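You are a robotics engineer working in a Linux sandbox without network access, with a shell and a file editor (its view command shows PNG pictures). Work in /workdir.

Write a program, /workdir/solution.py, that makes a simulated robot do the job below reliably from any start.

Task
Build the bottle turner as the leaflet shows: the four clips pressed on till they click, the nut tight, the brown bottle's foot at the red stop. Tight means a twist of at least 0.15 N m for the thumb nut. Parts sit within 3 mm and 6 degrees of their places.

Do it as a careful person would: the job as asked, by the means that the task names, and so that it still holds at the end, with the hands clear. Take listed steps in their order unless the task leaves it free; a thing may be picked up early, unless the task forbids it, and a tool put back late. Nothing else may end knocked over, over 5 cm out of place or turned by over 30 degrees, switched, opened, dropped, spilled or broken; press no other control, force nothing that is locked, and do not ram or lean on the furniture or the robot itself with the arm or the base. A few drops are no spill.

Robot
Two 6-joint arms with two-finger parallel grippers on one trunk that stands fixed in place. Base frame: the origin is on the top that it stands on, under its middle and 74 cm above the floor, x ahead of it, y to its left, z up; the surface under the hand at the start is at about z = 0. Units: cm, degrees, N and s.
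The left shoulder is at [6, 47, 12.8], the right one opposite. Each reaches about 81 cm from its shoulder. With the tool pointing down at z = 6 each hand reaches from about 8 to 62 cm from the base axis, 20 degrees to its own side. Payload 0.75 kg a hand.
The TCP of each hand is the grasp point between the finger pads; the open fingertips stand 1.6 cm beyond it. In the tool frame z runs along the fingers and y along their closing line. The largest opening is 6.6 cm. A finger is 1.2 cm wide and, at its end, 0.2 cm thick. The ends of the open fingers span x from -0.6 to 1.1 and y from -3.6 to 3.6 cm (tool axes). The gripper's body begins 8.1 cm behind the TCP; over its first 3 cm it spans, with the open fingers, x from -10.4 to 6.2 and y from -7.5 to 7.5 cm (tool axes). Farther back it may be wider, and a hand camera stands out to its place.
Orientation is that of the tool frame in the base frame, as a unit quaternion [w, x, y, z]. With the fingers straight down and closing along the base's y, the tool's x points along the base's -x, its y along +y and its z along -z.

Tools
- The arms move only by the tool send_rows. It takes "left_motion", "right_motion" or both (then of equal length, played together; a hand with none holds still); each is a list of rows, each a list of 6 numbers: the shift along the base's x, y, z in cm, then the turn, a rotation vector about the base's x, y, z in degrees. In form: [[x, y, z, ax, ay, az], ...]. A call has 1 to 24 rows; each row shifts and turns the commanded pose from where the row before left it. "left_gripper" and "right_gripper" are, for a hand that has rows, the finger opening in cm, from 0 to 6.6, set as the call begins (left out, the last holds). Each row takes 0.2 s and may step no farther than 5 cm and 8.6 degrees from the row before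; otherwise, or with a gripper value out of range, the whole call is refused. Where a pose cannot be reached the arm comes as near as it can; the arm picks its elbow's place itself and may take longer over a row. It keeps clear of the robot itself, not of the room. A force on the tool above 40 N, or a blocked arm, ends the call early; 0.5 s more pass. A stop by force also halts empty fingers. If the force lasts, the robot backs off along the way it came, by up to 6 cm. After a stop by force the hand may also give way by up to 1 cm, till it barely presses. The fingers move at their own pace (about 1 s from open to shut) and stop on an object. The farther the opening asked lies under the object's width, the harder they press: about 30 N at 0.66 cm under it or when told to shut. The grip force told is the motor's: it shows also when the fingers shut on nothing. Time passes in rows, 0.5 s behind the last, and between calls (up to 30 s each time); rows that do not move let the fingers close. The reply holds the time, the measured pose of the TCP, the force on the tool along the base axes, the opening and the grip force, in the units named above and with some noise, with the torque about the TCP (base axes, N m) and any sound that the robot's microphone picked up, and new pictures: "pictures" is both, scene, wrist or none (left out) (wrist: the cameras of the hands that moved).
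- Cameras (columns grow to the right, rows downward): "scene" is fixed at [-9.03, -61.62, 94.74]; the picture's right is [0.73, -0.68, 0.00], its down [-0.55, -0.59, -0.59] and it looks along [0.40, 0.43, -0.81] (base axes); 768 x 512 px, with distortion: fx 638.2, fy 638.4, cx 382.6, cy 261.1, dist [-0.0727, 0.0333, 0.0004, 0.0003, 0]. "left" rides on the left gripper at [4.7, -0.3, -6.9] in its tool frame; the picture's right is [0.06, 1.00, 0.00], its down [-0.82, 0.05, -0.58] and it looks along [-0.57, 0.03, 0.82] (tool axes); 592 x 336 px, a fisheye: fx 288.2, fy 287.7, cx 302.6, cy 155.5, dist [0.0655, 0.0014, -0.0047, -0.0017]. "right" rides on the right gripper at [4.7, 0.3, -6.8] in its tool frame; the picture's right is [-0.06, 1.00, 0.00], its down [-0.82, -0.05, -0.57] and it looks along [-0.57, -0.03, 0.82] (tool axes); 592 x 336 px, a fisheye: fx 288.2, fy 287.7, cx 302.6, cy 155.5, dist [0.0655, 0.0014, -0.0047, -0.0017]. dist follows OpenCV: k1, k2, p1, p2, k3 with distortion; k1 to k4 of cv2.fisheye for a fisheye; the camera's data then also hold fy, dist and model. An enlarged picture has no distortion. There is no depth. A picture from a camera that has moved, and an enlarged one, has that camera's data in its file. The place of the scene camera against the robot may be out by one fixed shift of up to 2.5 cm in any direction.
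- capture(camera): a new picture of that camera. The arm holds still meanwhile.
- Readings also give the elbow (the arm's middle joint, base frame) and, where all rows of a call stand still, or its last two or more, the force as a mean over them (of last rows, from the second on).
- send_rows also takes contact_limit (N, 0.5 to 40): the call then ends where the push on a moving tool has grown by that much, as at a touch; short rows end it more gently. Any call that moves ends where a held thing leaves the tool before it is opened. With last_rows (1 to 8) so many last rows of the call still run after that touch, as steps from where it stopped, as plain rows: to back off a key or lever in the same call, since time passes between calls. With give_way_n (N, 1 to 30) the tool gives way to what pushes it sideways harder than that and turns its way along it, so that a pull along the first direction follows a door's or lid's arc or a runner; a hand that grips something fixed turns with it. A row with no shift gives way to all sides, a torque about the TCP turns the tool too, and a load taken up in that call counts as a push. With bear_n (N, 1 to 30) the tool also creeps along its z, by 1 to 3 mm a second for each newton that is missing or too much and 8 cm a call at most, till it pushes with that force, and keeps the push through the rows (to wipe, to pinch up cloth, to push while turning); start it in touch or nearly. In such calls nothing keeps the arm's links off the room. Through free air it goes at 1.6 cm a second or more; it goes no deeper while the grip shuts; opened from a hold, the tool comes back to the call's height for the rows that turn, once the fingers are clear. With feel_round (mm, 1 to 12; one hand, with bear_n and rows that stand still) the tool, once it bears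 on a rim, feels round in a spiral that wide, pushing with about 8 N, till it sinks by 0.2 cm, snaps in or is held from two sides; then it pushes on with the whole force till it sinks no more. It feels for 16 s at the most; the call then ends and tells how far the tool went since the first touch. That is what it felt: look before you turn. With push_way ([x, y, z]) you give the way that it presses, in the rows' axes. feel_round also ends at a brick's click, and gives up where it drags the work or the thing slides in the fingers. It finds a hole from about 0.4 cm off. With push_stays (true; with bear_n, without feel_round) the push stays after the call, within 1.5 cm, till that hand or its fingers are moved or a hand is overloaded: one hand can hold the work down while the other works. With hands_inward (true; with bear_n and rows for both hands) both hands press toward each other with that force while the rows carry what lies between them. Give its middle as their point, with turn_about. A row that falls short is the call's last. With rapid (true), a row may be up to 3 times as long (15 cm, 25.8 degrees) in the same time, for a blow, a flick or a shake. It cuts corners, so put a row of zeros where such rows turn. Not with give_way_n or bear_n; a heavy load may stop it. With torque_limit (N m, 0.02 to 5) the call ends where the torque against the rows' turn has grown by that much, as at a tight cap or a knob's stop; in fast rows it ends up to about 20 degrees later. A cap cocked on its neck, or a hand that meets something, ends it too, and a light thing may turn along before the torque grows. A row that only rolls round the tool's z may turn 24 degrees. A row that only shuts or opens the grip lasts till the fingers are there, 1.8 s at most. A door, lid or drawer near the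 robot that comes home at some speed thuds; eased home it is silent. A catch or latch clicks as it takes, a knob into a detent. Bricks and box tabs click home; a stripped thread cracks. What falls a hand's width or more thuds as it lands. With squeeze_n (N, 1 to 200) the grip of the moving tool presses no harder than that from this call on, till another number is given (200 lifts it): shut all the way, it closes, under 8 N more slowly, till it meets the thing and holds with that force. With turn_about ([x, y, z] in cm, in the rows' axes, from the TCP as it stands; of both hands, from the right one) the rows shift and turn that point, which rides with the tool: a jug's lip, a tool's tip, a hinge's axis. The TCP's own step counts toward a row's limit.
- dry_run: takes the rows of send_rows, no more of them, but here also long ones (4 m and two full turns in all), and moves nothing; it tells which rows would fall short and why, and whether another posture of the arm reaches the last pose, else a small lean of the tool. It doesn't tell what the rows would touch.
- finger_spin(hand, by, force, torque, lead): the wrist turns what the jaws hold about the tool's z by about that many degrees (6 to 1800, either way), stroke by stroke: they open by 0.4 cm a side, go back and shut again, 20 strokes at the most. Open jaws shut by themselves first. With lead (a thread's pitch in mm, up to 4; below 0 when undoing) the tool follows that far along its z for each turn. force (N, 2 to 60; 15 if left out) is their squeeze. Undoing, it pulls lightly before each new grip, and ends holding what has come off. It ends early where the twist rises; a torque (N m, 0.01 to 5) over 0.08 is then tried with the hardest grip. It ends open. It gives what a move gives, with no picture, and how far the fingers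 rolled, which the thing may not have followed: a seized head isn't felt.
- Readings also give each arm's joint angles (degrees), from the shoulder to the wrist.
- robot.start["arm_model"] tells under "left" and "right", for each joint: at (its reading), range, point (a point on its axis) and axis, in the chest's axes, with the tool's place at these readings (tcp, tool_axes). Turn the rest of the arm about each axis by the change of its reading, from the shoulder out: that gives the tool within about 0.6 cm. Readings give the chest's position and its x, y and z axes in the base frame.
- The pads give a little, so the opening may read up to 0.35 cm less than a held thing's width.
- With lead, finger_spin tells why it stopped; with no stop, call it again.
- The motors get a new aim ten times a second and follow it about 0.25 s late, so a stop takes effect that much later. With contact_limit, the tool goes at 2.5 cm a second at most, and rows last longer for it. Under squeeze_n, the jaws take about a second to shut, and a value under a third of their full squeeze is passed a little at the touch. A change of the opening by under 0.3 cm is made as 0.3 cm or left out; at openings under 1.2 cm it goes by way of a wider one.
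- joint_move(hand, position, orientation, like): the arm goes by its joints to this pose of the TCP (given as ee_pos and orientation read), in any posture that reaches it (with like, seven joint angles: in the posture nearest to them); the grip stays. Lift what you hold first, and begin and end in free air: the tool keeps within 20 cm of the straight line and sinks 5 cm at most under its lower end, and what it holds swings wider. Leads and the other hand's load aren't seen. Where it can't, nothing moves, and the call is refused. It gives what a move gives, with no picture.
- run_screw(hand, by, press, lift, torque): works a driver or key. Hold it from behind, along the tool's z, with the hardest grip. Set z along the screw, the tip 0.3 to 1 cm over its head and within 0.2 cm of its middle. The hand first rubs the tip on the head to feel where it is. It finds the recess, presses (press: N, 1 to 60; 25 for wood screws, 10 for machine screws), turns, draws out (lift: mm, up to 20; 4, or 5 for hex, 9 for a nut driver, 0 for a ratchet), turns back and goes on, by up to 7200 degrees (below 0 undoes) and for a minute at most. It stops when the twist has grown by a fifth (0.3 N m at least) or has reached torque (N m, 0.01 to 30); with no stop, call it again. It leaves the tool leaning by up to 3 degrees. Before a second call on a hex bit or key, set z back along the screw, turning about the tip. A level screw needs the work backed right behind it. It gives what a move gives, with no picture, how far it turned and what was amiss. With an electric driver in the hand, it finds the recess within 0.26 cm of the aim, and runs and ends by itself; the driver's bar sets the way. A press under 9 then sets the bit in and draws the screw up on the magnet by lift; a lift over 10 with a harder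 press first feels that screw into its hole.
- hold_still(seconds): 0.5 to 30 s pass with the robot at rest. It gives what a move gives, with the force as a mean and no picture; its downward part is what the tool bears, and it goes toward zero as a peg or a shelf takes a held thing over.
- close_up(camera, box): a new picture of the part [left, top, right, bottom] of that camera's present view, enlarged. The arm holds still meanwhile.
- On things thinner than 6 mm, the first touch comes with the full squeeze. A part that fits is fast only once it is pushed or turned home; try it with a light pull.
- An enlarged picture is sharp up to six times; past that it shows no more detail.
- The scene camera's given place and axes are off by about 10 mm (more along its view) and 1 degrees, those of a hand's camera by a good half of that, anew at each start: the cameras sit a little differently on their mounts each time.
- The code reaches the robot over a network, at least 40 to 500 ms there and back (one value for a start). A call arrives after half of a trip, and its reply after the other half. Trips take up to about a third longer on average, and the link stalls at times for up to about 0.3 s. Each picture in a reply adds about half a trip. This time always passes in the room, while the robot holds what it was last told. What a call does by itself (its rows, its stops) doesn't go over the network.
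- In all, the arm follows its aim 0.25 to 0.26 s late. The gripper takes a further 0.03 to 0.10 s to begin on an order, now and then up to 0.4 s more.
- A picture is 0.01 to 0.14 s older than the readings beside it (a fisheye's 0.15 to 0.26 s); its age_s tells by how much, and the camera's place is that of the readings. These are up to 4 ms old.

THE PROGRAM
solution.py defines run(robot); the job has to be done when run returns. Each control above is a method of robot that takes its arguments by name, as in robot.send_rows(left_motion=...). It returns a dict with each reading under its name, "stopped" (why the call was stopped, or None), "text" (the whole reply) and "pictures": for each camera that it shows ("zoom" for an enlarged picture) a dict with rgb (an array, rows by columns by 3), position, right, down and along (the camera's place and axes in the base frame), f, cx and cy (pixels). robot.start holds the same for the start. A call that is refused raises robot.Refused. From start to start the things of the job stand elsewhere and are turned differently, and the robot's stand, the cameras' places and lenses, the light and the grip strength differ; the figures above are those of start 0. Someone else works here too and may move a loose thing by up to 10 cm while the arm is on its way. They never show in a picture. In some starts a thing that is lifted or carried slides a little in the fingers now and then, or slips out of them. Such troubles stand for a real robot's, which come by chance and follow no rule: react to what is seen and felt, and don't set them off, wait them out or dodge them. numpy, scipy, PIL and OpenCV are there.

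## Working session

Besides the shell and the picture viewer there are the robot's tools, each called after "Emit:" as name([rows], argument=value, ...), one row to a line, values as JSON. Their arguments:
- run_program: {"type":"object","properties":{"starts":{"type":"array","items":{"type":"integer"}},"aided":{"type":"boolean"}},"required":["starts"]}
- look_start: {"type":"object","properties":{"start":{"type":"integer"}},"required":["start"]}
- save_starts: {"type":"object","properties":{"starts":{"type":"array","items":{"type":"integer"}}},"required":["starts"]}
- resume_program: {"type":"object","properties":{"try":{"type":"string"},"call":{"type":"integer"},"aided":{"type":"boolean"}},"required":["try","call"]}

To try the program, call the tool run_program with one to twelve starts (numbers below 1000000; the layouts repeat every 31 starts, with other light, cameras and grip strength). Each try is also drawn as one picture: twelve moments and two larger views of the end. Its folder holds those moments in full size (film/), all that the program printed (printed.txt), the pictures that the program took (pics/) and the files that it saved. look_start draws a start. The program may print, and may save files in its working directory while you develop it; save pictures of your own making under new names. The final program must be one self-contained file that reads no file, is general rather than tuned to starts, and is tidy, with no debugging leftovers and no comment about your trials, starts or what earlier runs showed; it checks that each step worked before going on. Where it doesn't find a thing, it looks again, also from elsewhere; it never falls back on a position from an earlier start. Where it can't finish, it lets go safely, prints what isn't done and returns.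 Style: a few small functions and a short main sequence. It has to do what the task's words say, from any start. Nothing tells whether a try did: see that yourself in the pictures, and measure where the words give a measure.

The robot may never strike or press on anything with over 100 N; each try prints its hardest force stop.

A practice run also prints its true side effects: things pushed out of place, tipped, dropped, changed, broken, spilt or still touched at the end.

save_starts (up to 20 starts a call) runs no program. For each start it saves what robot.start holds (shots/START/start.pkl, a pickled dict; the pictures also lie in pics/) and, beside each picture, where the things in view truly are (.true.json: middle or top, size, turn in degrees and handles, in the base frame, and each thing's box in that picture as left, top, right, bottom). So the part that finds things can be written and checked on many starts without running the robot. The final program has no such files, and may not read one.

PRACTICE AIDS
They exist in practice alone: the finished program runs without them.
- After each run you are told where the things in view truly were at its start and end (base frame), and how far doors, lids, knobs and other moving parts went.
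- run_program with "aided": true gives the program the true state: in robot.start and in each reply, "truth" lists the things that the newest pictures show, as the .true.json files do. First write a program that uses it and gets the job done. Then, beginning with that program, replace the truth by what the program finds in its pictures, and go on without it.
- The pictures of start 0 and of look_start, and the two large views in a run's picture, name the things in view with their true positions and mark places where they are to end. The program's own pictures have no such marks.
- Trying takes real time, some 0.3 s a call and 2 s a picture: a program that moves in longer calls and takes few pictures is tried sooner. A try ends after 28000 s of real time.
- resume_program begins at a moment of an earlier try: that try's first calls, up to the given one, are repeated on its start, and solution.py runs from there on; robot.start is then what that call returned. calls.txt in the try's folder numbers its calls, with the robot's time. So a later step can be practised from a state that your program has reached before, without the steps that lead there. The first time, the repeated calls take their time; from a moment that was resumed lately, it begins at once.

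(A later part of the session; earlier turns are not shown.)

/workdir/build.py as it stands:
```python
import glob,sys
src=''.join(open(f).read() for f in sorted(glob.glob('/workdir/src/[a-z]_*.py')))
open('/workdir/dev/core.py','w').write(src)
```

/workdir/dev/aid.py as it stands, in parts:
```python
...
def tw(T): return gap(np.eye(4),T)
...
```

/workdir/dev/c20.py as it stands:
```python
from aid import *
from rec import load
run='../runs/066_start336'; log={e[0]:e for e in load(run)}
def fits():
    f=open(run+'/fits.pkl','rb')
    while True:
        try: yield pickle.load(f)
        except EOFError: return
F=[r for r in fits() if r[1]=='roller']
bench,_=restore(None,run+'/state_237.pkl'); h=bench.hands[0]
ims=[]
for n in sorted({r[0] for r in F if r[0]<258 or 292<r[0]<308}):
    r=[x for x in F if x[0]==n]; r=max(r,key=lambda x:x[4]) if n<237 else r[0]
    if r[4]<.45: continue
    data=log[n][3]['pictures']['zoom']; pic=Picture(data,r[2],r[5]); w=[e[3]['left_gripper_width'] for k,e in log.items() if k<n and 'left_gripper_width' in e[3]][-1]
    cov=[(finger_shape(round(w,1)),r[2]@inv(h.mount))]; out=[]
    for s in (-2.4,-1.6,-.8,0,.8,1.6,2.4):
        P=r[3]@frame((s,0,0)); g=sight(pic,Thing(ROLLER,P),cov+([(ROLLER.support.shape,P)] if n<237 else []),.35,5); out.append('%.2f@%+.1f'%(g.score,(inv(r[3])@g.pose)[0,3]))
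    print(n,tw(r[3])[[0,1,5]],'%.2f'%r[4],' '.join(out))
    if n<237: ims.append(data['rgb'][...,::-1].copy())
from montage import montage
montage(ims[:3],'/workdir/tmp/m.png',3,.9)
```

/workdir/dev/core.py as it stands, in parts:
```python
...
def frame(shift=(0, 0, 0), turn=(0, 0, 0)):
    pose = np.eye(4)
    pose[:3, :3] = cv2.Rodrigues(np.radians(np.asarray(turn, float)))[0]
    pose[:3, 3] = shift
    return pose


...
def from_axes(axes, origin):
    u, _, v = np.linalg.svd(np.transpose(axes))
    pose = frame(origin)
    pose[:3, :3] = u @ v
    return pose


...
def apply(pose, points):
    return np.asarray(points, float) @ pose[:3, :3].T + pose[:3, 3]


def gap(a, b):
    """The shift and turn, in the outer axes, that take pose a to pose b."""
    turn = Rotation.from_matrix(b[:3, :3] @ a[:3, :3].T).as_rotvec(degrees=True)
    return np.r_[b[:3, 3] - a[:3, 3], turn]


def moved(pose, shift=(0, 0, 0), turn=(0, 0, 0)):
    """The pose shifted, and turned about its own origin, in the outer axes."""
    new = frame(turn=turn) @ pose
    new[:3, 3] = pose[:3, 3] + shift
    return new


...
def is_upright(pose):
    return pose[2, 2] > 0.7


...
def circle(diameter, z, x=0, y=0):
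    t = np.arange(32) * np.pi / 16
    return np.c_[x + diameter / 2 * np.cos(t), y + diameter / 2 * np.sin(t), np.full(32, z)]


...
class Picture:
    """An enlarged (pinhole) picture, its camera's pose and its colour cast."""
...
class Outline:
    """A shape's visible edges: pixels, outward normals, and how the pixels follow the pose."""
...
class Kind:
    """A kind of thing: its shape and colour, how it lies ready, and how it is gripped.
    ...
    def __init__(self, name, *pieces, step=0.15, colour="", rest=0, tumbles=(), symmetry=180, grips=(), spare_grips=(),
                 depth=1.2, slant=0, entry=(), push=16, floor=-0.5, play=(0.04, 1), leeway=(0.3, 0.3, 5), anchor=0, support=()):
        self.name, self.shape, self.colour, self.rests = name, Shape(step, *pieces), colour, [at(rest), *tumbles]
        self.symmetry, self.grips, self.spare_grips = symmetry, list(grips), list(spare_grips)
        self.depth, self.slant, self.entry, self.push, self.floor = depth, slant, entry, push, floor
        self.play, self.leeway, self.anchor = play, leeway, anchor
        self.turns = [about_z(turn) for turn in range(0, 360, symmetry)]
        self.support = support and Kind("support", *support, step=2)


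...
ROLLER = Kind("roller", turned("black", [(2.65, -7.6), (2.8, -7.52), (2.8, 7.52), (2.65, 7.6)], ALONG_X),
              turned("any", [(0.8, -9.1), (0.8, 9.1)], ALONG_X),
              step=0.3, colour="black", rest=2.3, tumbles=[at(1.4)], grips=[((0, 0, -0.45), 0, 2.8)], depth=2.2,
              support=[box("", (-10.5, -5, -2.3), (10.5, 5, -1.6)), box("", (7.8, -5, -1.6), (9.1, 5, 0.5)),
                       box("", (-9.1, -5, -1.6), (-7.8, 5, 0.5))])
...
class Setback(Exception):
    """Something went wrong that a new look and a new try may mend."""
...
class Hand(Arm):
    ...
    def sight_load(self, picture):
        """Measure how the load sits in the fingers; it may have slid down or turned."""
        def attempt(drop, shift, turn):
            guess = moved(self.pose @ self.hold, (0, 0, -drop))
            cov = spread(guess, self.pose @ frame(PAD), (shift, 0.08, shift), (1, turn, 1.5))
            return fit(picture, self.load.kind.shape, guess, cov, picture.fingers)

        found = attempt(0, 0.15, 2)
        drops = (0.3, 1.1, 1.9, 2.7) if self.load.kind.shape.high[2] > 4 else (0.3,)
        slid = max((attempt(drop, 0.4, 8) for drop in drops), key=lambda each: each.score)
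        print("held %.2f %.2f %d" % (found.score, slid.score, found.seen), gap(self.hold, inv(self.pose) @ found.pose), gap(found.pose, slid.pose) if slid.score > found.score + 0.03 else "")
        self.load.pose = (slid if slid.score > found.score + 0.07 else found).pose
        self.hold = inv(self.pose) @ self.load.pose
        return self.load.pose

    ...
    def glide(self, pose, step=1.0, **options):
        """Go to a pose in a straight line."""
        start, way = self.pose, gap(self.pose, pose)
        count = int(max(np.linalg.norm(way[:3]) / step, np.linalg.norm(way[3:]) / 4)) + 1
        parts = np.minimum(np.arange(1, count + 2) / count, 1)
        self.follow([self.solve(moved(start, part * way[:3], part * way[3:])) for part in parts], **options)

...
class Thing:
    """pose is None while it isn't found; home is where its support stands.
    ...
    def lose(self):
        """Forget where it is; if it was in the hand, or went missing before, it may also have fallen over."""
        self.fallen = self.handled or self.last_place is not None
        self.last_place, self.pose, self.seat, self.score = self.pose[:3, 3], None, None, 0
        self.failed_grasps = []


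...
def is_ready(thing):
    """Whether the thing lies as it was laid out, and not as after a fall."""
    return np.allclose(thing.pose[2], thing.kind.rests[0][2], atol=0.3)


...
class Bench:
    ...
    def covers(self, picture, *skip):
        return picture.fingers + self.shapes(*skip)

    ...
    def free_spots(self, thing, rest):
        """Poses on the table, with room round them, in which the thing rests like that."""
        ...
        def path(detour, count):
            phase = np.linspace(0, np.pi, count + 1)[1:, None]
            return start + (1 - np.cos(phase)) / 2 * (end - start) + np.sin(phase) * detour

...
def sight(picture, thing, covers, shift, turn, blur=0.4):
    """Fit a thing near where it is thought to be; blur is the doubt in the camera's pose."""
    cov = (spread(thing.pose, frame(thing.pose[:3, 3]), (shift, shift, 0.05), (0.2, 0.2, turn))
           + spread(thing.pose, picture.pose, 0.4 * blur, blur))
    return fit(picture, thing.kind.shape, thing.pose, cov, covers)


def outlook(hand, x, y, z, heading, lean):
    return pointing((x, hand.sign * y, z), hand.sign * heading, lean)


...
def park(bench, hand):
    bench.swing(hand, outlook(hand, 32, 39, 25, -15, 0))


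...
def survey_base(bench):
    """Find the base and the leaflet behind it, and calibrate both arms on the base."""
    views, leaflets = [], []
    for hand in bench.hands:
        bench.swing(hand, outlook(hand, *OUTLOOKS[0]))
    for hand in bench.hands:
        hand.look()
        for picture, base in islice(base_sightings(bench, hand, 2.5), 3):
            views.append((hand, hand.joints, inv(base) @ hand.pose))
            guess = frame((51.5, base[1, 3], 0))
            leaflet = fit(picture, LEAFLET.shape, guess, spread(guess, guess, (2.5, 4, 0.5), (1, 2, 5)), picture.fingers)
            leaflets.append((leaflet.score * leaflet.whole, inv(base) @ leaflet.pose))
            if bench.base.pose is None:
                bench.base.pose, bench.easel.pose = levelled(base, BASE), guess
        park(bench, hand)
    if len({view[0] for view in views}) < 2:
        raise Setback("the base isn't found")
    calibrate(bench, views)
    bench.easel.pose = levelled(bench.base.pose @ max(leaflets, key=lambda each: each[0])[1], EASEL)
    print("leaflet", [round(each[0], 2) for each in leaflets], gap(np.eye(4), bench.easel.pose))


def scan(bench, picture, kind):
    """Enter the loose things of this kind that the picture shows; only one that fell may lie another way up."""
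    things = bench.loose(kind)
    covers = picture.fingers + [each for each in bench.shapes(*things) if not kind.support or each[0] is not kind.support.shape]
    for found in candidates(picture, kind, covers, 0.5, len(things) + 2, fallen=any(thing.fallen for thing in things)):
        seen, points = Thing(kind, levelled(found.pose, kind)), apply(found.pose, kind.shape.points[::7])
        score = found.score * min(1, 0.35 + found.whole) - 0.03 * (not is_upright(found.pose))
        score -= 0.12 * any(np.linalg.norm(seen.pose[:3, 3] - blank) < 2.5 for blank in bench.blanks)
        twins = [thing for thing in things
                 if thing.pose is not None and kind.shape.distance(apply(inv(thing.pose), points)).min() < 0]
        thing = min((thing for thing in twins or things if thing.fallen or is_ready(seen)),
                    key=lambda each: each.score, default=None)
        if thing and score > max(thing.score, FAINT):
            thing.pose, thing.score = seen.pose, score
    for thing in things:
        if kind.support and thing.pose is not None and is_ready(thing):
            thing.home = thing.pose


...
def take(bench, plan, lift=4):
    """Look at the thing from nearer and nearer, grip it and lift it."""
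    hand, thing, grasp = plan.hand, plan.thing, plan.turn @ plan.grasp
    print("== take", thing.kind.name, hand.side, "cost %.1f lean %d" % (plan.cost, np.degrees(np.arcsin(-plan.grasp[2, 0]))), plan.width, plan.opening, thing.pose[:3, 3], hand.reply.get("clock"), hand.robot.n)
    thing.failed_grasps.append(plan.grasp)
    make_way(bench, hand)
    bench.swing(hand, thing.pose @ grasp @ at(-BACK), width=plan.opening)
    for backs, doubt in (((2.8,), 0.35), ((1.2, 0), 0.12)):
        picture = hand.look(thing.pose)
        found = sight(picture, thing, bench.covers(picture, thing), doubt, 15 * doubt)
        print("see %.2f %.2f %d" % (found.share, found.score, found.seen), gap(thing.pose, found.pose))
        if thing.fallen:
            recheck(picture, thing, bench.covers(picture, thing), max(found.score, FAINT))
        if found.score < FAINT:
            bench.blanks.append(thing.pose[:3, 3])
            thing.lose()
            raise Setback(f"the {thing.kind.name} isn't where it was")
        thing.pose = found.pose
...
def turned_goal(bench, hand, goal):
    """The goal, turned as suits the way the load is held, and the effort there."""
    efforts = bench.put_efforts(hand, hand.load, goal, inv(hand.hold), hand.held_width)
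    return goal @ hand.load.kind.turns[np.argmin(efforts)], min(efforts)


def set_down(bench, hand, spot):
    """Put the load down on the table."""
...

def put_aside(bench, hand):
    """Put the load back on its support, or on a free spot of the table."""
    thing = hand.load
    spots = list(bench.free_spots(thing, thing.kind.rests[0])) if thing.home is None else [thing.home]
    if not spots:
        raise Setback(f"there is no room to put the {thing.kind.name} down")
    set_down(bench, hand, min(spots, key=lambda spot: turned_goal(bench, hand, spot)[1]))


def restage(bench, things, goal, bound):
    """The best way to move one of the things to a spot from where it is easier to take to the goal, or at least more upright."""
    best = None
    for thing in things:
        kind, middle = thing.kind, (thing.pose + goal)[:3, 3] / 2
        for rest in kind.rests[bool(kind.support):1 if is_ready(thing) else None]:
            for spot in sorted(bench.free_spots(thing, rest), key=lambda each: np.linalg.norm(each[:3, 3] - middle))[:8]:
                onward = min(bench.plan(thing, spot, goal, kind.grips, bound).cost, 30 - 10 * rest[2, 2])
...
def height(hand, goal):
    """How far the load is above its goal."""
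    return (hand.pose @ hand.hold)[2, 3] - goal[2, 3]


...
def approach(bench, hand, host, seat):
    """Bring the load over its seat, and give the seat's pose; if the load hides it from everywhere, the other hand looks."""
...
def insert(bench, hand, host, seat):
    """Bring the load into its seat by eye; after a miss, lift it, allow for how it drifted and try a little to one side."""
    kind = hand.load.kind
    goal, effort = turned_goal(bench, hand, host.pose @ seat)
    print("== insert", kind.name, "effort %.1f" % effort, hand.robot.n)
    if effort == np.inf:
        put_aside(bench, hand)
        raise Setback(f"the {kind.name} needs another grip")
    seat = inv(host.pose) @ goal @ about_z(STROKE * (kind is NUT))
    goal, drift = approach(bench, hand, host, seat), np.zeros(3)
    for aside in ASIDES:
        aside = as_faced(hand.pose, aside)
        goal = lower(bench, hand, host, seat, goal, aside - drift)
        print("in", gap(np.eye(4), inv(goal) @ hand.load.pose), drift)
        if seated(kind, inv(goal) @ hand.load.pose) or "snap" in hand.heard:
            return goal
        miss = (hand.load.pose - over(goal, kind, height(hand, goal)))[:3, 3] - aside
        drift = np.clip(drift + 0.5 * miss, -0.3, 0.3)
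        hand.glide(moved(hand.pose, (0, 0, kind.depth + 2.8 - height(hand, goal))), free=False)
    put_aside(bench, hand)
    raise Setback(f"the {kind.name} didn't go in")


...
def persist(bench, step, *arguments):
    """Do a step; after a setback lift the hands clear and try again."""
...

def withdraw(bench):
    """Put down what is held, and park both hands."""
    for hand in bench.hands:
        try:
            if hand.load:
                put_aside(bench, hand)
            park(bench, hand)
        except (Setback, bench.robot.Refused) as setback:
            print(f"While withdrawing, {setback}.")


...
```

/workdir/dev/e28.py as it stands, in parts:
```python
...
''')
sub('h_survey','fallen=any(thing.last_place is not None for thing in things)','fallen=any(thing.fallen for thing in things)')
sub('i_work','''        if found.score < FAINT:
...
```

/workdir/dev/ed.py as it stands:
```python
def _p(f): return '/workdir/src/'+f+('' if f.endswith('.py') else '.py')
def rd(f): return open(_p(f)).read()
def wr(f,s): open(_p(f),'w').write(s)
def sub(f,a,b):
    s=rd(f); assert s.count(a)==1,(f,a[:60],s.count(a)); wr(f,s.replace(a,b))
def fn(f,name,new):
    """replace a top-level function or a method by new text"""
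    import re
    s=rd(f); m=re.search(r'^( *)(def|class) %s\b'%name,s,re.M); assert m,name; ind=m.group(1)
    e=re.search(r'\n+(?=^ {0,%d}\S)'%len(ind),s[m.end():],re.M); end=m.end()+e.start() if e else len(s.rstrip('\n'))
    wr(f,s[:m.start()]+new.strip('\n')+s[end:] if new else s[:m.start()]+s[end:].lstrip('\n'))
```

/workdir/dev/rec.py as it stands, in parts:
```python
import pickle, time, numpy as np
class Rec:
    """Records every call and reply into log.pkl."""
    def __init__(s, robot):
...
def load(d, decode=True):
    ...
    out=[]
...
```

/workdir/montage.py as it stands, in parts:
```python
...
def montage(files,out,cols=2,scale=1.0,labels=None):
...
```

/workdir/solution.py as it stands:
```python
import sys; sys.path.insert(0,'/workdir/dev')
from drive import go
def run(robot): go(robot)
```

```bash
cd /workdir/dev; python3 c20.py; grep -n "scan\|== take roller\|see " ../runs/066_start336/out.txt | sed -n 1,40p; cat aid.py | head -80
```

```text
34 [ 46.93  37.5  102.76] 0.63 0.54@-1.9 0.59@-0.0 0.61@-0.0 0.61@+0.0 0.59@+0.1 0.58@+0.1 0.48@+1.8
37 [ 31.31 -26.45  89.21] 0.49 0.50@-2.3 0.50@-1.3 0.50@-0.5 0.51@+0.0 0.49@+0.1 0.47@+0.8 0.41@+2.3
40 [ 47.12  37.45 102.16] 0.64 0.51@-1.7 0.63@-0.1 0.66@-0.1 0.63@-0.0 0.62@+0.0 0.63@+0.1 0.50@+1.9
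46 [ 47.06  37.51 102.  ] 0.56 0.44@-2.1 0.55@-0.1 0.56@-0.1 0.55@-0.1 0.54@+0.1 0.53@+0.3 0.42@+1.8
56 [ 53.31  38.63 106.31] 0.52 0.42@-2.8 0.50@-0.3 0.52@-0.1 0.54@+0.1 0.56@+0.3 0.55@+0.4 0.54@+0.6
59 [ 54.24  43.86 100.97] 0.91 0.78@-2.0 0.83@-1.5 0.79@-0.9 0.78@-0.3 0.00@+0.8 0.00@+1.6 0.00@+2.4
243 [ 46.89  39.44 102.1 ] 0.83 0.89@-2.0 0.88@-2.0 0.84@-1.0 0.83@-0.2 0.84@+0.5 0.82@+1.4 0.82@+2.1
245 [ 46.88  39.38 102.15] 0.88 0.89@-1.9 0.94@-1.7 0.94@-1.7 0.94@-1.6 0.88@+0.6 0.87@+1.3 0.86@+2.1
252 [  38.44    8.73 -104.34] 0.74 0.71@-2.2 0.73@-1.4 0.74@-0.6 0.74@+0.1 0.84@+1.7 0.86@+1.8 0.84@+1.9
254 [  38.35    8.99 -104.23] 0.75 0.71@-2.2 0.72@-1.4 0.74@-0.6 0.76@+0.2 0.84@+1.6 0.86@+1.7 0.84@+1.9
256 [  38.38    9.09 -104.19] 0.75 0.74@-2.2 0.73@-1.4 0.74@-0.7 0.76@+0.1 0.83@+1.6 0.87@+1.7 0.84@+1.8
295 [ 53.08  40.95 102.05] 0.80 0.87@-2.3 0.86@-2.3 0.80@-1.9 0.79@-0.2 0.81@+0.5 0.78@+1.3 0.78@+2.2
297 [ 53.1   40.9  102.04] 0.88 0.90@-2.2 0.93@-1.9 0.93@-1.9 0.86@-0.2 0.88@+0.6 0.87@+1.3 0.86@+2.1
305 [  33.32   10.16 -103.67] 0.73 0.72@-2.1 0.72@-1.4 0.73@-0.7 0.73@+0.1 0.82@+1.9 0.81@+2.0 0.80@+2.2
307 [  33.38   10.25 -104.11] 0.76 0.73@-2.2 0.75@-1.4 0.75@-0.7 0.77@+0.2 0.85@+1.9 0.84@+2.0 0.82@+2.1
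11:scan left 66.5 [0, 0, 0, 0, 0, 0, 0, 51, 0, 78, 79, 80, 66, 75, 72, 75, 73]
12:scan right 66.5 [0, 81, 79, 79, 98, 80, 0, 51, 48, 78, 79, 80, 66, 75, 72, 75, 73]
13:scan left 66.5 [0, 81, 79, 79, 98, 80, 0, 64, 54, 82, 79, 80, 66, 75, 72, 75, 73]
14:scan right 66.5 [84, 81, 79, 79, 98, 80, 43, 64, 54, 82, 79, 80, 66, 75, 72, 75, 73]
15:scan left 66.5 [84, 81, 79, 79, 98, 80, 43, 64, 54, 82, 79, 80, 79, 81, 72, 75, 77]
16:scan right 66.5 [84, 81, 79, 79, 98, 80, 97, 64, 54, 82, 79, 80, 79, 81, 72, 75, 77]
17:scan left 66.5 [84, 81, 79, 79, 98, 80, 97, 64, 54, 82, 79, 80, 79, 81, 82, 76, 77]
18:scan right 66.5 [84, 81, 79, 79, 98, 80, 97, 83, 68, 82, 79, 80, 79, 81, 82, 76, 77]
21:see 0.95 0.83 283 [ 0.12  0.11  0.15 -0.14 -0.04  1.05]
23:see 1.00 0.89 354 [ 0.07  0.03 -0.05 -0.11 -0.12 -0.01]
52:see 0.97 0.84 260 [ 0.35 -0.02  0.16 -0.16 -0.22  0.25]
54:see 1.00 0.86 330 [ 0.02  0.02 -0.03 -0.1   0.05  0.13]
84:see 0.98 0.82 267 [ 0.16 -0.02  0.16 -0.12 -0.1  -0.2 ]
86:see 1.00 0.88 347 [ 0.04  0.04 -0.05 -0.1  -0.01  0.08]
116:see 0.98 0.82 281 [ 0.06  0.18  0.05 -0.02  0.08  0.21]
118:see 0.99 0.83 362 [ 0.08 -0.02  0.   -0.21 -0.09  0.04]
149:see 1.00 0.80 136 [ 0.18 -0.27 -0.21 -0.3   0.23  2.4 ]
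151:see 1.00 0.81 171 [ 0.03  0.    0.09  0.02  0.01 -0.61]
209:== take roller left cost 0.4 lean 0 2.8 4.4 [47.19 39.6   2.3 ] 330.9 237
210:see 0.83 0.83 721 [-0.3  -0.16  0.16 -0.14  0.06  0.18]
212:see 0.89 0.88 818 [-0.01 -0.06  0.03 -0.08 -0.01  0.05]
267:== take roller left cost 0.5 lean 0 2.8 4.4 [53.69 41.33  2.3 ] 471.7 292
268:see 0.81 0.80 717 [-0.61 -0.37  0.14 -0.26  0.09  0.43]
270:see 0.89 0.88 796 [ 0.02 -0.05  0.06 -0.01 -0.01 -0.01]
import sys; sys.path[:0]=['/workdir/dev','/workdir']
from rec import Rec
import core
from core import *
np.set_printoptions(precision=2,suppress=True,linewidth=220)
KINDS={'stop peg':PEG,'bearing block':BLOCK,'roller':ROLLER,'bearing clip':CLIP,'hopper post':POST,'catch pan':PAN,'small brown bottle':BOTTLE,'hopper arm':ARM,'sand hopper':HOPPER}
def tw(T): return gap(np.eye(4),T)
def setup(robot):
    sys.stdout=open('out.txt','w',buffering=1)
    return Rec(robot)
def from_truth(bench,T):
    b=[t for t in T if t['name']=='turner base'][0]; B=frame([*b['centre'][:2],0],[0,0,b['yaw']]); C=bench.base.pose@inv(B); print('world shift',tw(C))
    for t in T:
        if t['name'] in KINDS: k=KINDS[t['name']]; bench.add(k,C@frame([*t['centre'][:2],0],[0,0,t['yaw']])@k.rests[0])
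def of(bench,kind): return [t for t in bench.things if t.kind is kind]
def compare(bench,T):
    b=[t for t in T if t['name']=='turner base'][0]; B=frame([*b['centre'][:2],0],[0,0,b['yaw']]); C=bench.base.pose@inv(B); print('world shift',tw(C))
    for t in T:
        if t['name'] in KINDS:
            k=KINDS[t['name']]; G=C@frame([*t['centre'][:2],0],[0,0,t['yaw']])@k.rests[0]
            ds=[gap(G,th.pose) for th in of(bench,k) if th.pose is not None]; print('  ',t['name'],min(ds,key=lambda d:np.linalg.norm(d[:2]))[[0,1,5]] if ds else None)

import pickle,os,glob
ALL={k.name:k for k in vars(core).values() if isinstance(k,Kind)}; ALL.update({k.name+'/s':k.support for k in list(ALL.values()) if k.support})
NAME={id(k):n for n,k in ALL.items()}
def save(bench,robot,tag,extra=None):
    H=[{k:v for k,v in vars(h).items() if k not in('robot','reply','load')} for h in bench.hands]
    for d,h in zip(H,bench.hands): d['load']=bench.things.index(h.load) if h.load else None
    T=[(NAME[id(t.kind)],{k:v for k,v in vars(t).items() if k!='kind'}) for t in bench.things]
    H[0]['wall']=bench.left_wall; pickle.dump((H,T,bench.things.index(bench.base),extra),open('state_%d.pkl'%robot.n,'wb')); print('== SAVED',robot.n,tag,bench.hands[0].reply['clock'],bench.hands[1].reply['clock'])
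def restore(robot,path):
    H,T,b,extra=pickle.load(open(path,'rb')); bench=Bench.__new__(Bench); bench.robot=robot; bench.hands=[]; bench.things=[]
    for n,d in T:
        t=Thing(ALL[n],None); vars(t).update(d); bench.things.append(t)
        if "stance" not in d and t.seat is not None: t.stance=t.seat
    for d in H: h=Hand.__new__(Hand); vars(h).update(d); h.robot=robot; h.load=None if d['load'] is None else bench.things[d['load']]; h.reply={'clock':0,'stopped':None}; bench.hands.append(h)
    bench.blanks=[]; bench.base=bench.things[b]; bench.easel=bench.things[b+1]; bench.left_wall=H[0].get('wall',56.5 if 'start5/' in path else 66.5); return bench,extra
def truth_rel(h,name):
    T=h.robot.capture(camera='scene')['truth']; b=[t for t in T if t['name']=='turner base']
    for t in T:
        if t['name']==name and b:
            B=frame([*b[0]['centre'][:2],0],[0,0,b[0]['yaw']]); c=apply(inv(B),t['centre'])
            if abs(c[0])<17 and abs(c[1])<9: print('   TRUE',name,c,t['yaw']-b[0]['yaw'],t['tilt'],t['foot_top_z'])
```

```bash
cd /workdir/dev; cat pm.py; cat > c21.py <<'EOF'
from aid import *
from rec import load
from tools import overlay
run='../runs/066_start336'; log={e[0]:e for e in load(run)}
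def fits():
    f=open(run+'/fits.pkl','rb')
    while True:
        try: yield pickle.load(f)
        except EOFError: return
F=[r for r in fits() if r[1]=='roller']
ims=[]
for n in (59,243,245,252):
    data=log[n][3]['pictures']['zoom']; im=data['rgb'][...,::-1].copy()
    for r in sorted([x for x in F if x[0]==n],key=lambda x:-x[4])[:2 if n==59 else 1]:
        pic=Picture(data,r[2],r[5]); o=Outline(pic,ROLLER.shape,r[3],[])
        print(n,tw(r[3]),r[4],o.whole)
        for p in o.pixels: cv2.circle(im,tuple(int(v) for v in p),1,(0,0,255),-1)
    ims.append(im)
from montage import montage
montage(ims,'/workdir/tmp/m.png',2,1)
EOF
python3 c21.py
```

```text
"""pm.py RUN first last [cols] [scale]: montage of pics/ by number"""
import sys,glob,cv2,os
from montage import montage
run,a,b=sys.argv[1],int(sys.argv[2]),int(sys.argv[3]); cols=int(sys.argv[4]) if len(sys.argv)>4 else 4
fs=[f for f in sorted(glob.glob('/workdir/runs/%s/pics/*.png'%run),key=lambda f:int(os.path.basename(f).split('_')[0])) if a<=int(os.path.basename(f).split('_')[0])<=b]
montage([cv2.imread(f) for f in fs],'/workdir/tmp/m.png',min(len(fs),cols),float(sys.argv[5]) if len(sys.argv)>5 else min(1,2.8/min(len(fs),cols)),[os.path.basename(f)[:-9] for f in fs])
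59 [ 54.24  43.86   1.33  -0.42   0.53 100.97] 0.9084455602067862 1.0
59 [ 47.62  42.34   1.37  -0.49   0.47 100.99] 0.8956335764082827 1.0
243 [ 46.89  39.44   2.46  -0.05   0.16 102.1 ] 0.8260114587324674 0.657608695652174
245 [ 46.88  39.38   2.5   -0.12   0.23 102.15] 0.8784583752389958 0.6416184971098265
252 [  38.44    8.73   11.63   -0.03    0.55 -104.34] 0.7392175907761437 0.63125
```

View /workdir/tmp/m.png

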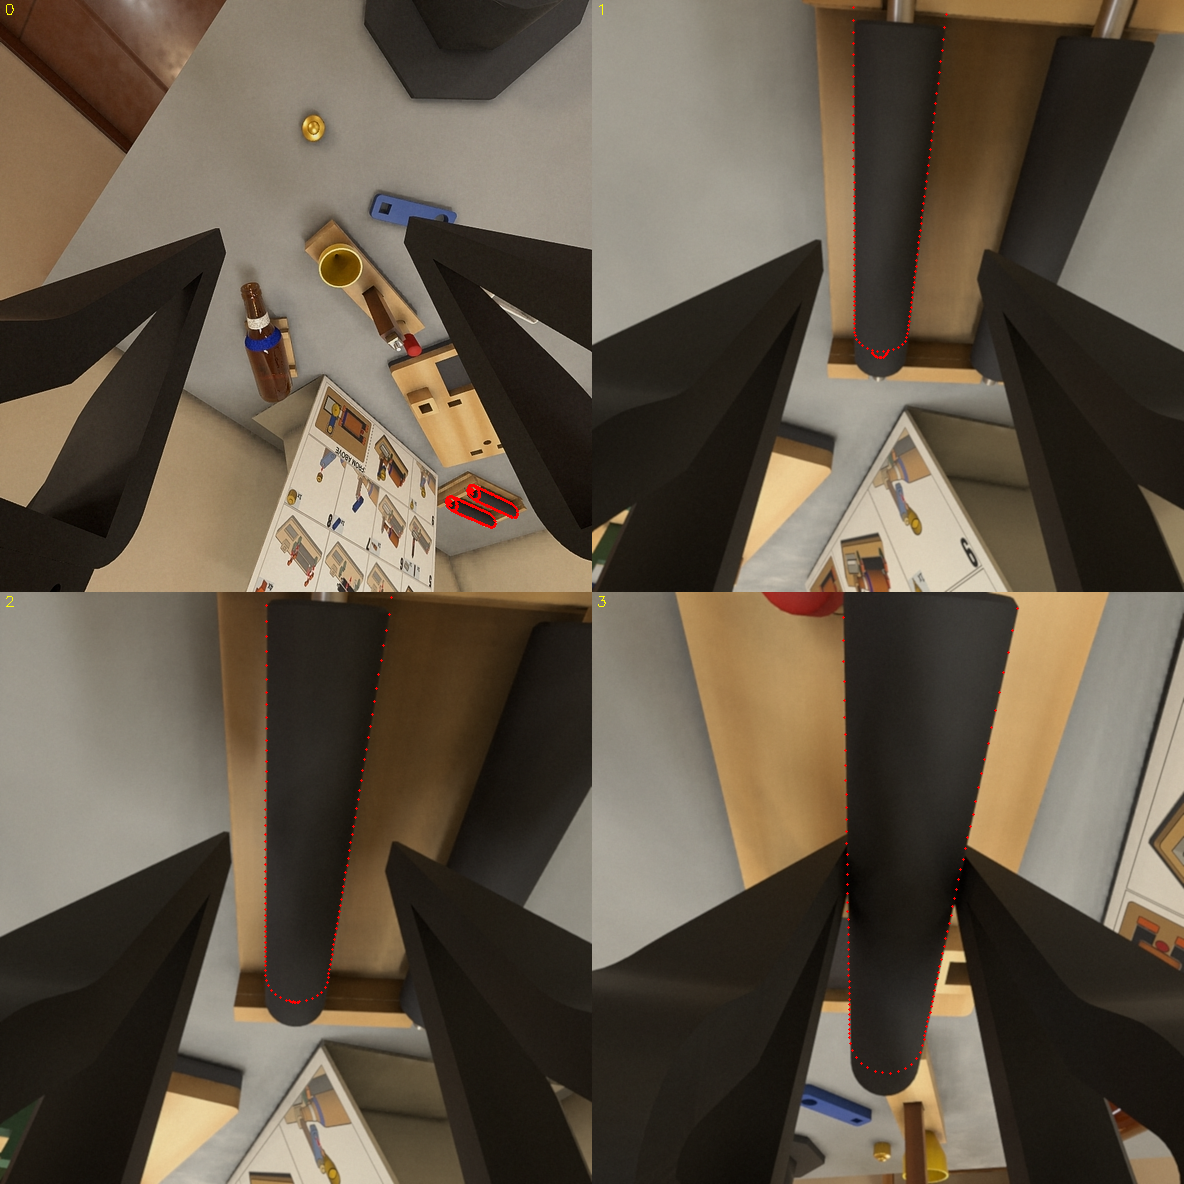

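```bash
cd /workdir; grep -n "Setback\|== \|Not done\|withdraw" runs/066_start336/out.txt | sed -n '22,70p' | cut -c1-150; grep -n -A14 "== set down roller" runs/066_start336/out.txt | sed -n 1,50p | cut -c1-200
```

```text
267:== take roller left cost 0.5 lean 0 2.8 4.4 [53.69 41.33  2.3 ] 471.7 292
274:== insert roller effort 0.0 301
371:Setback: the roller can't be brought to its place as it is held.
372:== insert roller effort inf 384
373:== set down roller [53.1 40.9  2.5]
375:Setback: the hand was held up on its way.
376:== insert roller effort inf 391
377:== set down roller [53.1 40.9  2.5]
379:Setback: the hand was held up on its way.
380:== insert roller effort inf 398
381:== set down roller [53.1 40.9  2.5]
383:Setback: the hand was held up on its way.
384:== insert roller effort inf 405
385:== set down roller [53.1 40.9  2.5]
387:Setback: the hand was held up on its way.
388:== insert roller effort inf 412
389:== set down roller [53.1 40.9  2.5]
391:Setback: the hand was held up on its way.
392:== insert roller effort inf 419
393:== set down roller [53.1 40.9  2.5]
395:Setback: the hand was held up on its way.
396:== insert roller effort inf 426
397:== set down roller [53.1 40.9  2.5]
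399:Setback: the hand was held up on its way.
400:== insert roller effort inf 433
401:== set down roller [53.1 40.9  2.5]
403:Setback: the hand was held up on its way.
404:== insert roller effort inf 440
405:== set down roller [53.1 40.9  2.5]
407:Setback: the hand was held up on its way.
408:Not done: the hand was held up on its way. Still to fit: bottle, hopper, hopper post, hopper arm, thumb nut, catch pan, roller, clip, clip, clip, 
409:== set down roller [53.1 40.9  2.5]
411:While withdrawing, the hand was held up on its way.
373:== set down roller [53.1 40.9  2.5]
374-held 0.71 0.73 957 [-0.02 -0.    0.02 -0.07  0.18  0.15] 
375-Setback: the hand was held up on its way.
376-== insert roller effort inf 391
377:== set down roller [53.1 40.9  2.5]
378-held 0.71 0.72 956 [-0.    0.   -0.   -0.01  0.04  0.01] 
379-Setback: the hand was held up on its way.
380-== insert roller effort inf 398
381:== set down roller [53.1 40.9  2.5]
382-held 0.72 0.72 957 [ 0.01 -0.    0.02  0.02  0.17  0.01] 
383-Setback: the hand was held up on its way.
384-== insert roller effort inf 405
385:== set down roller [53.1 40.9  2.5]
386-held 0.72 0.72 959 [-0.03 -0.   -0.03 -0.03  0.06 -0.05] 
387-Setback: the hand was held up on its way.
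388-== insert roller effort inf 412
389:== set down roller [53.1 40.9  2.5]
390-held 0.71 0.82 962 [-0.03  0.   -0.05 -0.04  0.09 -0.05] [-0.31  1.47 -0.    0.01  0.22 -0.01]
391-Setback: the hand was held up on its way.
392-== insert roller effort inf 419
393:== set down roller [53.1 40.9  2.5]
394-held 0.84 0.84 890 [-0.02  0.   -0.03 -0.01  0.32 -0.05] 
395-Setback: the hand was held up on its way.
396-== insert roller effort inf 426
397:== set down roller [53.1 40.9  2.5]
398-held 0.86 0.86 891 [-0.   -0.    0.   -0.02  0.1  -0.01] 
399-Setback: the hand was held up on its way.
400-== insert roller effort inf 433
401:== set down roller [53.1 40.9  2.5]
402-held 0.86 0.86 892 [-0.01  0.   -0.   -0.01  0.16 -0.01] 
403-Setback: the hand was held up on its way.
404-== insert roller effort inf 440
405:== set down roller [53.1 40.9  2.5]
406-held 0.86 0.86 893 [-0.   -0.    0.   -0.01  0.11 -0.02] 
407-Setback: the hand was held up on its way.
408-Not done: the hand was held up on its way. Still to fit: bottle, hopper, hopper post, hopper arm, thumb nut, catch pan, roller, clip, clip, clip, clip
409:== set down roller [53.1 40.9  2.5]
410-held 0.86 0.86 893 [-0.01  0.    0.   -0.    0.1  -0.01] 
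411-While withdrawing, the hand was held up on its way.
412-JUDGE(mm) 15 bloc 0,-0,-0 y0 t0; bloc 1,-0,-0 y0 t0; bloc -0,-0,-0 y0 t0; bloc 0,0,-0 y0 t0; roll -2,1,-0 y0 t11; roll -345,64,-10 y27 t11 !!; bott 323,244,-50 y-22 t0 !!; peg -0,-0,-0 t0; post 23
413-real 801 s
```

```bash
cd /workdir/dev; cp -r ../src ../tmp/src_066; cat > /tmp/e1.py <<'EOF'
import sys; sys.path.insert(0,'/workdir/dev')
from ed import *
sub('c_parts','''        self.support = support and Kind''','''        self.slides = (0, -1.6, 1.6) if self.shape.high[0] > 6 else (0,)  # a long outline fits nearly as well further along x
        self.support = support and Kind''')
sub('h_survey','''def outlook(hand''','''def sight_closely(picture, thing, covers, doubt):
    """Fit a thing from close by, a long one also further along its axis."""
    fits = [sight(picture, Thing(thing.kind, thing.pose @ frame((slide, 0, 0))), covers, doubt, 15 * doubt)
            for slide in thing.kind.slides]
    return max(fits, key=lambda found: found.score + 0.03 * (found is fits[0]))


def outlook(hand''')
sub('h_survey','''        score = found.score * min(1, 0.35 + found.whole) - 0.03 * (not is_upright(found.pose))
''','''        distance = np.linalg.norm(gap(picture.pose, found.pose)[:3])
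        score = found.score * min(1, 0.35 + found.whole, 50 / distance) - 0.03 * (not is_upright(found.pose))
''')
sub('i_work','''found = sight(picture, thing, bench.covers(picture, thing), doubt, 15 * doubt)''','''found = sight_closely(picture, thing, bench.covers(picture, thing), doubt)''')
sub('f_hand','''        def attempt(drop, shift, turn):
            guess = moved(self.pose @ self.hold, (0, 0, -drop))
''','''        def attempt(drop, slide, shift, turn):
            guess = moved(self.pose @ self.hold @ frame((slide, 0, 0)), (0, 0, -drop))
''')
sub('f_hand','''attempt(0, 0.15, 2)''','''attempt(0, 0, 0.15, 2)''')
sub('f_hand','''        slid = max((attempt(drop, 0.4, 8) for drop in drops), key=lambda each: each.score)
''','''        slid = max((attempt(*start, 0.4, 8) for start in product(drops, self.load.kind.slides)), key=lambda each: each.score)
''')
fn('i_work','put_aside','''
def put_aside(bench, hand):
    """Put the load back on its support or on a free spot of the table: as it lay at first, or at worst as it hangs."""
    thing, hanging = hand.load, from_axes((hand.pose @ hand.hold)[:3, :3].T, (0, 0, 0))
    hanging[2, 3] = -apply(hanging, thing.kind.shape.points)[:, 2].min()
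    for spots in (bench.free_spots(thing, thing.kind.rests[0]) if thing.home is None else [thing.home],
                  bench.free_spots(thing, hanging)):
        effort, spot = min(((turned_goal(bench, hand, spot)[1], spot) for spot in spots),
                           key=lambda each: each[0], default=(np.inf, None))
        if effort < np.inf:
            set_down(bench, hand, spot)
            if not is_ready(thing):
                thing.lose()
            return
    raise Setback(f"there is no room to put the {thing.kind.name} down")
''')
sub('i_work','''    goal, drift = approach(bench, hand, host, seat), np.zeros(3)
''','''    goal, drift = approach(bench, hand, host, seat), np.zeros(3)
    hold = hand.hold
''')
sub('i_work','''        hand.glide(moved(hand.pose, (0, 0, kind.depth + 2.8 - height(hand, goal))), free=False)
    put_aside''','''        hand.glide(moved(hand.pose, (0, 0, kind.depth + 2.8 - height(hand, goal))), free=False)
        if np.linalg.norm(gap(hold, hand.hold)[3:]) > 25:
            break
    put_aside''')
fn('j_main','withdraw','''
def withdraw(bench, hand):
    """Put down what the hand holds, and park it."""
    if hand.load:
        put_aside(bench, hand)
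    park(bench, hand)
''')
sub('j_main','''    withdraw(bench)''','''    for hand in bench.hands:
        with suppress(GiveUp):
            persist(bench, withdraw, hand)''')
EOF
python3 /tmp/e1.py; cd ..; python3 build.py; cat devsol.sh; cat dev/s.sh dev/b.sh; grep -n "Setback" runs/066_start318/out.txt runs/066_start332/out.txt runs/066_start320/out.txt
```

```text
#!/bin/bash
# devsol.sh [args of go] : solution.py := dev wrapper
cd /workdir; python3 build.py
printf "import sys; sys.path.insert(0,'/workdir/dev')\nfrom drive import go\ndef run(robot): go(robot%s)\n" "${1:+,$1}" > solution.py
#!/bin/bash
# s.sh RUN [pattern] : short form of a run's log
grep -E "${2:-^==|^in |^final|Setback|LOST|JUDGE|Not done|Trace|Error|real}" /workdir/runs/$1/out.txt | grep -v SAVED | sed -E 's/ +/ /g; s/\[ /[/g; s/\b0\././g' | cut -c1-${3:-400}
#!/bin/bash
# b.sh NNN : summary of a batch
for d in /workdir/runs/$1_start*; do echo "--- ${d##*/} $(grep -c '^== take' $d/out.txt) takes, $(grep -h 'square up' $d/out.txt | cut -c12-18)"; /workdir/dev/s.sh ${d##*/} "^== (DROP|set)|Setback|LOST|JUDGE|Not done|Trace|Error" 600 | grep -v "slipped out" | sed -E 's/(bloc|roll|bott|peg|pan|post|clip) [-0-9][^;!]*(; |$)//g; s/stopped in row.*//'| uniq -c | sed -E 's/^ +1 //' | cut -c1-200; done
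runs/066_start318/out.txt:566:Setback: the hopper arm can't be brought to its place as it is held.
runs/066_start318/out.txt:573:Setback: the hopper arm needs another grip.
runs/066_start318/out.txt:616:Setback: the hopper arm can't be brought to its place as it is held.
runs/066_start318/out.txt:623:Setback: the hopper arm needs another grip.
runs/066_start318/out.txt:700:Setback: the hand was held up on its way.
runs/066_start332/out.txt:759:Setback: the thumb nut isn't where it was.
runs/066_start320/out.txt:630:Setback: the thumb nut slipped out of the fingers.
```

```bash
cd /workdir; sed -n '545,720p' runs/066_start318/out.txt | sed -E 's/ +/ /g; s/\[ /[/g; s/\b0\././g' | cut -c1-170
```

```text
host .00 .00 0 .23 [. . . . . .]
 hover [-.04 .12 2.06 -.07 -.19 .15]
 settle 2 [.01 -.08 .27]
 sink 0 [.24 -.22 1.49 -.5 -.68 -.01] [6.4, 11.8, 3.4] 
 sink 0 [.21 -.14 1.04 -.48 -.56 -.09] [5.9, 10.3, 4.1] 
 sink 0 [.16 -.06 .92 .06 -.07 .12] [11.1, 15.3, 6.9] 
 sink 4 [.05 .08 .93 .32 .14 .04] [-9.6, -14.2, -.5] 
 sink 8 [.17 -.02 .81 .06 -.06 .01] [3.2, 3.7, 14.7] 
 sink 0 [.13 -.05 .82 .15 -.2 .11] [-4.3, -7.1, 4.1] 
 sink 4 [.12 -.03 .81 .18 -.04 -.21] [4.0, 6.7, 13.2] 
 sink 8 [.11 -.02 .68 .28 -.1 .13] [5.7, 8.3, 16.7] 
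 sink 12 [.09 .05 .68 .05 -.02 -.23] [-1.3, -.8, 11.0] 
 sink 16 [.23 -.31 .48 -.18 -.02 .02] [-6.9, -11.5, 1.6] 
 sink 0 [-.08 .11 .12 -.18 -.01 -.1 ] [-9.8, -13.5, -2.6] 
 sink 0 [-.03 .14 .09 .09 .19 -.05] [10.6, 16.0, 5.7] 
 sink 4 [.11 -.03 .04 .08 .2 -.16] [3.5, 4.2, -.2] 
 sink 8 [.04 .02 -.1 .3 .06 -.16] [-6.3, -9.9, 5.1] 
held .62 .84 964 [.06 . -.25 .18 13.06 -.42] [-. . .03 .41 -1.25 -.04]
base .97 .97 .20 .10 [.07 -.02 .08 -.09 .18 -.04]
host .00 .00 0 .24 [. . . . . .]
in [-.01 -.26 .18 14.4 .5 .35] [. . .]
Setback: the hopper arm can't be brought to its place as it is held.
== insert hopper arm effort inf 596
== set down hopper arm [16. . .6]
held .80 .81 922 [-.02 -. .05 -.15 2.01 .13] 
 settle 1 [.04 .1 .16]
 sink 0 [.02 -.02 .31 .13 -.1 -.08] [1.0, 7.3, 2.5] 
 sink 0 [-.01 .01 .07 -.12 .13 -.07] [.1, 3.2, 3.5] 
Setback: the hopper arm needs another grip.
== take hopper arm right cost 1.7 lean -12 3 4.6 [16. . .6] 1033.2 606
see 1.00 .96 841 [-.14 . -.01 .09 .02 .05]
 settle 1 [-.01 .15 .22]
see .97 .93 1005 [.05 -.01 -.02 -.09 -.04 -.02]
 settle 1 [.02 -.01 .06]
 settle 2 [.01 .01 -.04]
grip 2.87 [-.01 -.01 .03 -.05 .22 -.06]
== insert hopper arm effort 1.0 616
held .90 .90 1037 [.03 .02 -.01 -.06 .22 .52] 
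base 1.00 .99 .24 .07 [-.1 .02 .11 .07 .22 .08]
host .00 .00 0 .23 [. . . . . .]
held .90 .90 1037 [. . -.02 -.05 .12 -.01] 
base 1.00 .98 .19 .08 [.01 -.03 .02 -.02 .2 -.04]
host .95 .69 137 .03 [-.01 -. .01 -.71 .27 .33]
 hover [.09 -.1 3.74 -.23 -.24 .15]
held .89 .89 1037 [-. -. . .05 -.03 -.01] 
base 1.00 .98 .22 .07 [.03 -.01 .02 -.04 .21 .01]
host .00 .00 0 .23 [. . . . . .]
 hover [.05 .07 2.75 -.12 -.06 -.01]
held .90 .90 1037 [. -. -.01 .02 .04 -. ] 
base 1.00 .98 .22 .07 [. .02 .07 -.06 .27 -.02]
host .00 .00 0 .23 [. . . . . .]
 hover [.11 .03 1.88 -.29 -.34 -.11]
 settle 3 [.03 -.05 -.14]
 sink 0 [.05 -.1 2.12 -.26 -.12 .04] [2.1, 2.2, 4.7] 
 sink 0 [.13 -.07 1.46 -.19 -.49 .15] [12.0, 18.3, 3.8] 
 sink 0 [.17 -.1 1. -.18 -.38 .18] [12.1, 17.3, 3.6] 
 sink 0 [.05 .15 .97 .71 .23 -.07] [6.3, 10.6, 16.8] 
 sink 4 [.06 .14 1. .09 -.03 -.14] [-10.4, -15.1, -.3] 
 sink 8 [.15 -.14 .99 .08 -.13 -.25] [-1.4, -1.9, -.8] 
 sink 0 [.01 .07 1.01 .47 .15 -.09] [-9.3, -13.1, -1.7] 
 sink 4 [-.01 .17 .98 .81 .1 -.09] [-1.7, -3.2, 12.0] 
 sink 8 [.16 -.07 .95 .03 -.48 -.18] [-.6, -.1, 11.1] 
 sink 12 [.07 .07 .83 .44 -.08 -.11] [6.8, 8.8, 19.7] 
 sink 16 [.18 -.13 -.21 -.82 -.81 -.3 ] [-6.9, -11.6, 4.0] 
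 sink 0 [-.04 .03 -.17 -.02 .03 -.42] [9.6, 15.4, 6.5] 
 sink 4 [.04 -.09 -.16 .22 .08 -.17] [11.6, 15.1, 8.0] 
 sink 8 [-.03 .02 -.17 .11 .1 -.18] [-10.1, -14.1, 2.2] 
held .78 .85 935 [.07 . -.28 .17 13.33 -.16] [. . .02 .08 -.14 .01]
base .97 .97 .21 .08 [.05 -.01 .11 -.09 .36 -.04]
host .00 .00 0 .23 [. . . . . .]
in [-.08 -.27 .11 13.47 .59 .03] [. . .]
Setback: the hopper arm can't be brought to its place as it is held.
== insert hopper arm effort inf 650
== set down hopper arm [16. . .6]
held .81 .81 938 [-.01 -. .05 -.05 -.69 -.01] 
 settle 1 [.05 .13 .18]
 sink 0 [.02 -.01 .27 .01 .07 -.1 ] [.5, 2.6, 3.0] 
 sink 0 [.01 -.03 .11 -.16 .07 -.09] [.2, 3.4, 4.3] 
Setback: the hopper arm needs another grip.
== take hopper arm right cost 1.7 lean -12 3 4.6 [16. . .6] 1124.3 660
see .99 .95 845 [-.14 .09 -.03 .05 .02 -.04]
 settle 2 [-.06 .05 -.13]
see .96 .92 988 [.03 .01 . -.05 -.03 -.01]
 settle 1 [.04 .18 .15]
 settle 2 [.03 -.02 .06]
grip 2.89 [.03 -.03 -.05 .01 -.18 -.06]
== insert hopper arm effort 1.0 671
held .91 .91 1058 [.04 .04 -.03 -.16 .27 1.56] 
base 1.00 .99 .24 .07 [-.11 .03 .12 .05 .27 .1 ]
host .00 .00 0 .23 [. . . . . .]
held .89 .89 1058 [. . -.01 .05 .12 -.02] 
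base 1.00 .99 .18 .08 [.02 -.01 -.02 -.03 .18 -.04]
host 1.00 .72 145 .02 [-.01 . .02 -.7 .29 .23]
 hover [-.03 .06 4.51 .22 .18 .07]
held .89 .89 1063 [-. -. . -.02 -.03 -.1 ] 
base 1.00 .99 .22 .08 [.01 .02 .07 -.05 .24 .01]
host .00 .00 0 .23 [. . . . . .]
 hover [-.14 .14 3.12 .36 .05 -.14]
held .89 .89 1063 [. -. -. -.01 .01 -.02] 
base 1.00 .98 .22 .08 [.02 -.02 .07 -.07 .25 -.01]
host .00 .00 0 .23 [. . . . . .]
 hover [-.07 -.06 2.33 .16 .06 .16]
 settle 0 [.07 -.05 .12]
 sink 0 [-.05 .06 1.32 -.22 -.23 .04] [-4.6, -5.6, -1.2] 
 sink 0 [-.03 -.04 .44 -.21 -.14 .33] [11.9, 17.6, 3.9] 
 sink 0 [.02 -.01 .15 -.09 -.05 .36] [11.3, 17.2, 2.8] 
 sink 0 [-.04 .07 -.01 .19 .33 -.16] [-.2, -.7, 1.1] 
 sink 0 [-.07 .11 -.1 .3 .31 -.04] [-1.1, -.9, 7.1] 
 sink 4 [-.01 .14 -.12 .4 .18 -.05] [3.8, 3.9, 13.5] 
 sink 8 [-.01 .13 -.12 .39 .07 -.06] [3.6, 6.1, 17.6] 
held .88 .88 1064 [. -. -.01 . -. -.09] 
base .98 .97 .20 .08 [.09 -.03 .09 -.09 .32 -.07]
host .00 .00 0 .23 [. . . . . .]
in [-.06 -.13 -.13 .18 .24 .08] [. . .]
base 1.00 1.00 .22 .09 [-.13 .03 .12 -.03 .2 .09]
host .00 .00 0 .24 [. . . . . .]
final 1.00 .95 839 [. -.25 -.09 6.42 .05 -.29] .96 
== SAVED 696 17 tighten 945.7 1179.3
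== take thumb nut right cost 1.6 lean 29 2.5 4.1 [30.07 -47.83 . ] 1179.3 696
see 1.00 .77 204 [.42 .88 .2 .41 -.16 -1.06]
 settle 1 [.1 .13 .04]
see .94 .76 276 [-.05 -.1 .04 .16 -.02 -.26]
 settle 1 [-.07 -.01 -.03]
 settle 1 [-.01 -.04 .17]
grip 2.31 [-.05 -.01 -.17 .16 .14 .04]
== insert thumb nut effort .3 706
held .77 .78 164 [.14 .02 -. -.09 -.14 .09] 
base .84 .81 .15 .08 [.23 .18 .3 .06 .52 -.01]
host .98 .86 834 .04 [-.12 -.2 -.01 6.86 -.1 .35]
 hover [-.21 -.02 2.02 .01 .1 -.66]
held .76 .76 238 [. . -.03 -.2 -.64 .23] 
base .80 .84 .03 .08 [-.01 -.04 .3 .07 .5 -.04]
host .95 .82 1042 .03 [-.13 -.19 .01 7.12 .11 .26]
 hover [.04 .09 1.4 .45 .03 .15]
held .77 .77 235 [. . -.01 -.05 -.02 .12] 
base .85 .85 .03 .08 [.01 -.01 .29 .1 .53 .15]
host .92 .81 1036 .03 [-.13 -.21 .04 7.21 .12 .06]
 hover [.02 -.04 .64 -.1 .05 .26]
 settle 0 [-.04 -.02 .01]
 sink 0 [.02 -.07 .38 -.06 .04 .11] [15.2, 12.9, 2.5] 
 sink 0 [.02 -.05 .21 -.22 .07 .08] [13.7, 13.5, 3.6] 
 sink 0 [-.02 -.13 -.09 -.22 -.1 .03] [8.8, 8.1, 5.1] 
 sink 0 [.01 -.12 -.09 -.45 -.31 -.19] [13.2, 11.2, 5.0] 
 sink 4 [.1 -.09 -.09 -.49 -.48 -.1 ] [8.4, 3.7, 16.4] 
held .79 .79 235 [.01 -.01 -.01 .2 .43 -.26] 
base .77 .84 .06 .08 [.05 .15 .15 .11 .25 -.48]
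host .88 .76 727 .05 [-.1 -.14 .23 7.09 -1.69 .14]
in [.09 -.03 -.1 -.45 -.42 .19] [. . .]
 stroke [.07 -.32 .03 -.18 -.2 -60.01] .00 2.31 
base .91 .93 .05 .10 [.19 -.5 -.01 -.21 -.12 .41]
host .95 .87 324 .06 [.07 -.02 -.05 6.74 .47 -.32]
final .80 .72 214 [.02 -. .04 1.25 -.27 -.48] .72 
== tighten cost 1.1 lean 29 725
base .90 .90 .14 .05 [-.21 .45 .35 .29 .58 -.05]
host .94 .80 776 .06 [-.1 -.22 .06 7.39 -.3 .12]
Setback: the hand was held up on its way.
== tighten cost 1.1 lean 29 732
base .94 .93 .13 .05 [-.06 -.05 .34 .27 .56 .08]
host .95 .81 774 .05 [-.11 -.22 .06 7.32 -.18 .05]
 settle 1 [-.01 -. -.05]
 stroke [.07 -.41 -.2 -.05 -.1 -60.16] .02 2.4 
 stroke [.02 -.03 .02 .31 -.15 59.89] .00 3.59 
base .87 .87 .10 .05 [.05 -.01 .34 .23 .58 -.01]
host .91 .77 807 .04 [-.09 -.21 .07 7.36 -.42 .05]
 settle 3 [.05 .03 .08]
 stroke [.08 -.21 -.17 .02 -.15 -60.27] .06 2.4 
 stroke [.11 -.15 .11 .01 -.13 60.16] -.00 3.6 
base .91 .91 .09 .06 [-.02 .02 .36 .27 .56 .01]
host .90 .76 775 .04 [-.11 -.2 .06 7.32 -.35 .06]
 settle 2 [-.08 -.04 . ]
 stroke [.01 -.3 -.13 .12 -.42 -60.2 ] .03 2.31 
 stroke [-.06 -.02 .12 -.15 -.06 59.71] -.01 3.6 
base .89 .89 .09 .05 [-. -.01 .33 .28 .55 .01]
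host .90 .77 811 .04 [-.11 -.2 .06 7.22 -.33 .1 ]
 settle 1 [.01 -.02 .05]
 stroke [.09 -.32 -.22 -.11 .06 -60.22] -.04 2.38 
```

```bash
cd /workdir
./devsol.sh "'066_start336/state_237.pkl',stop=9"
```

```text
(no output)
```

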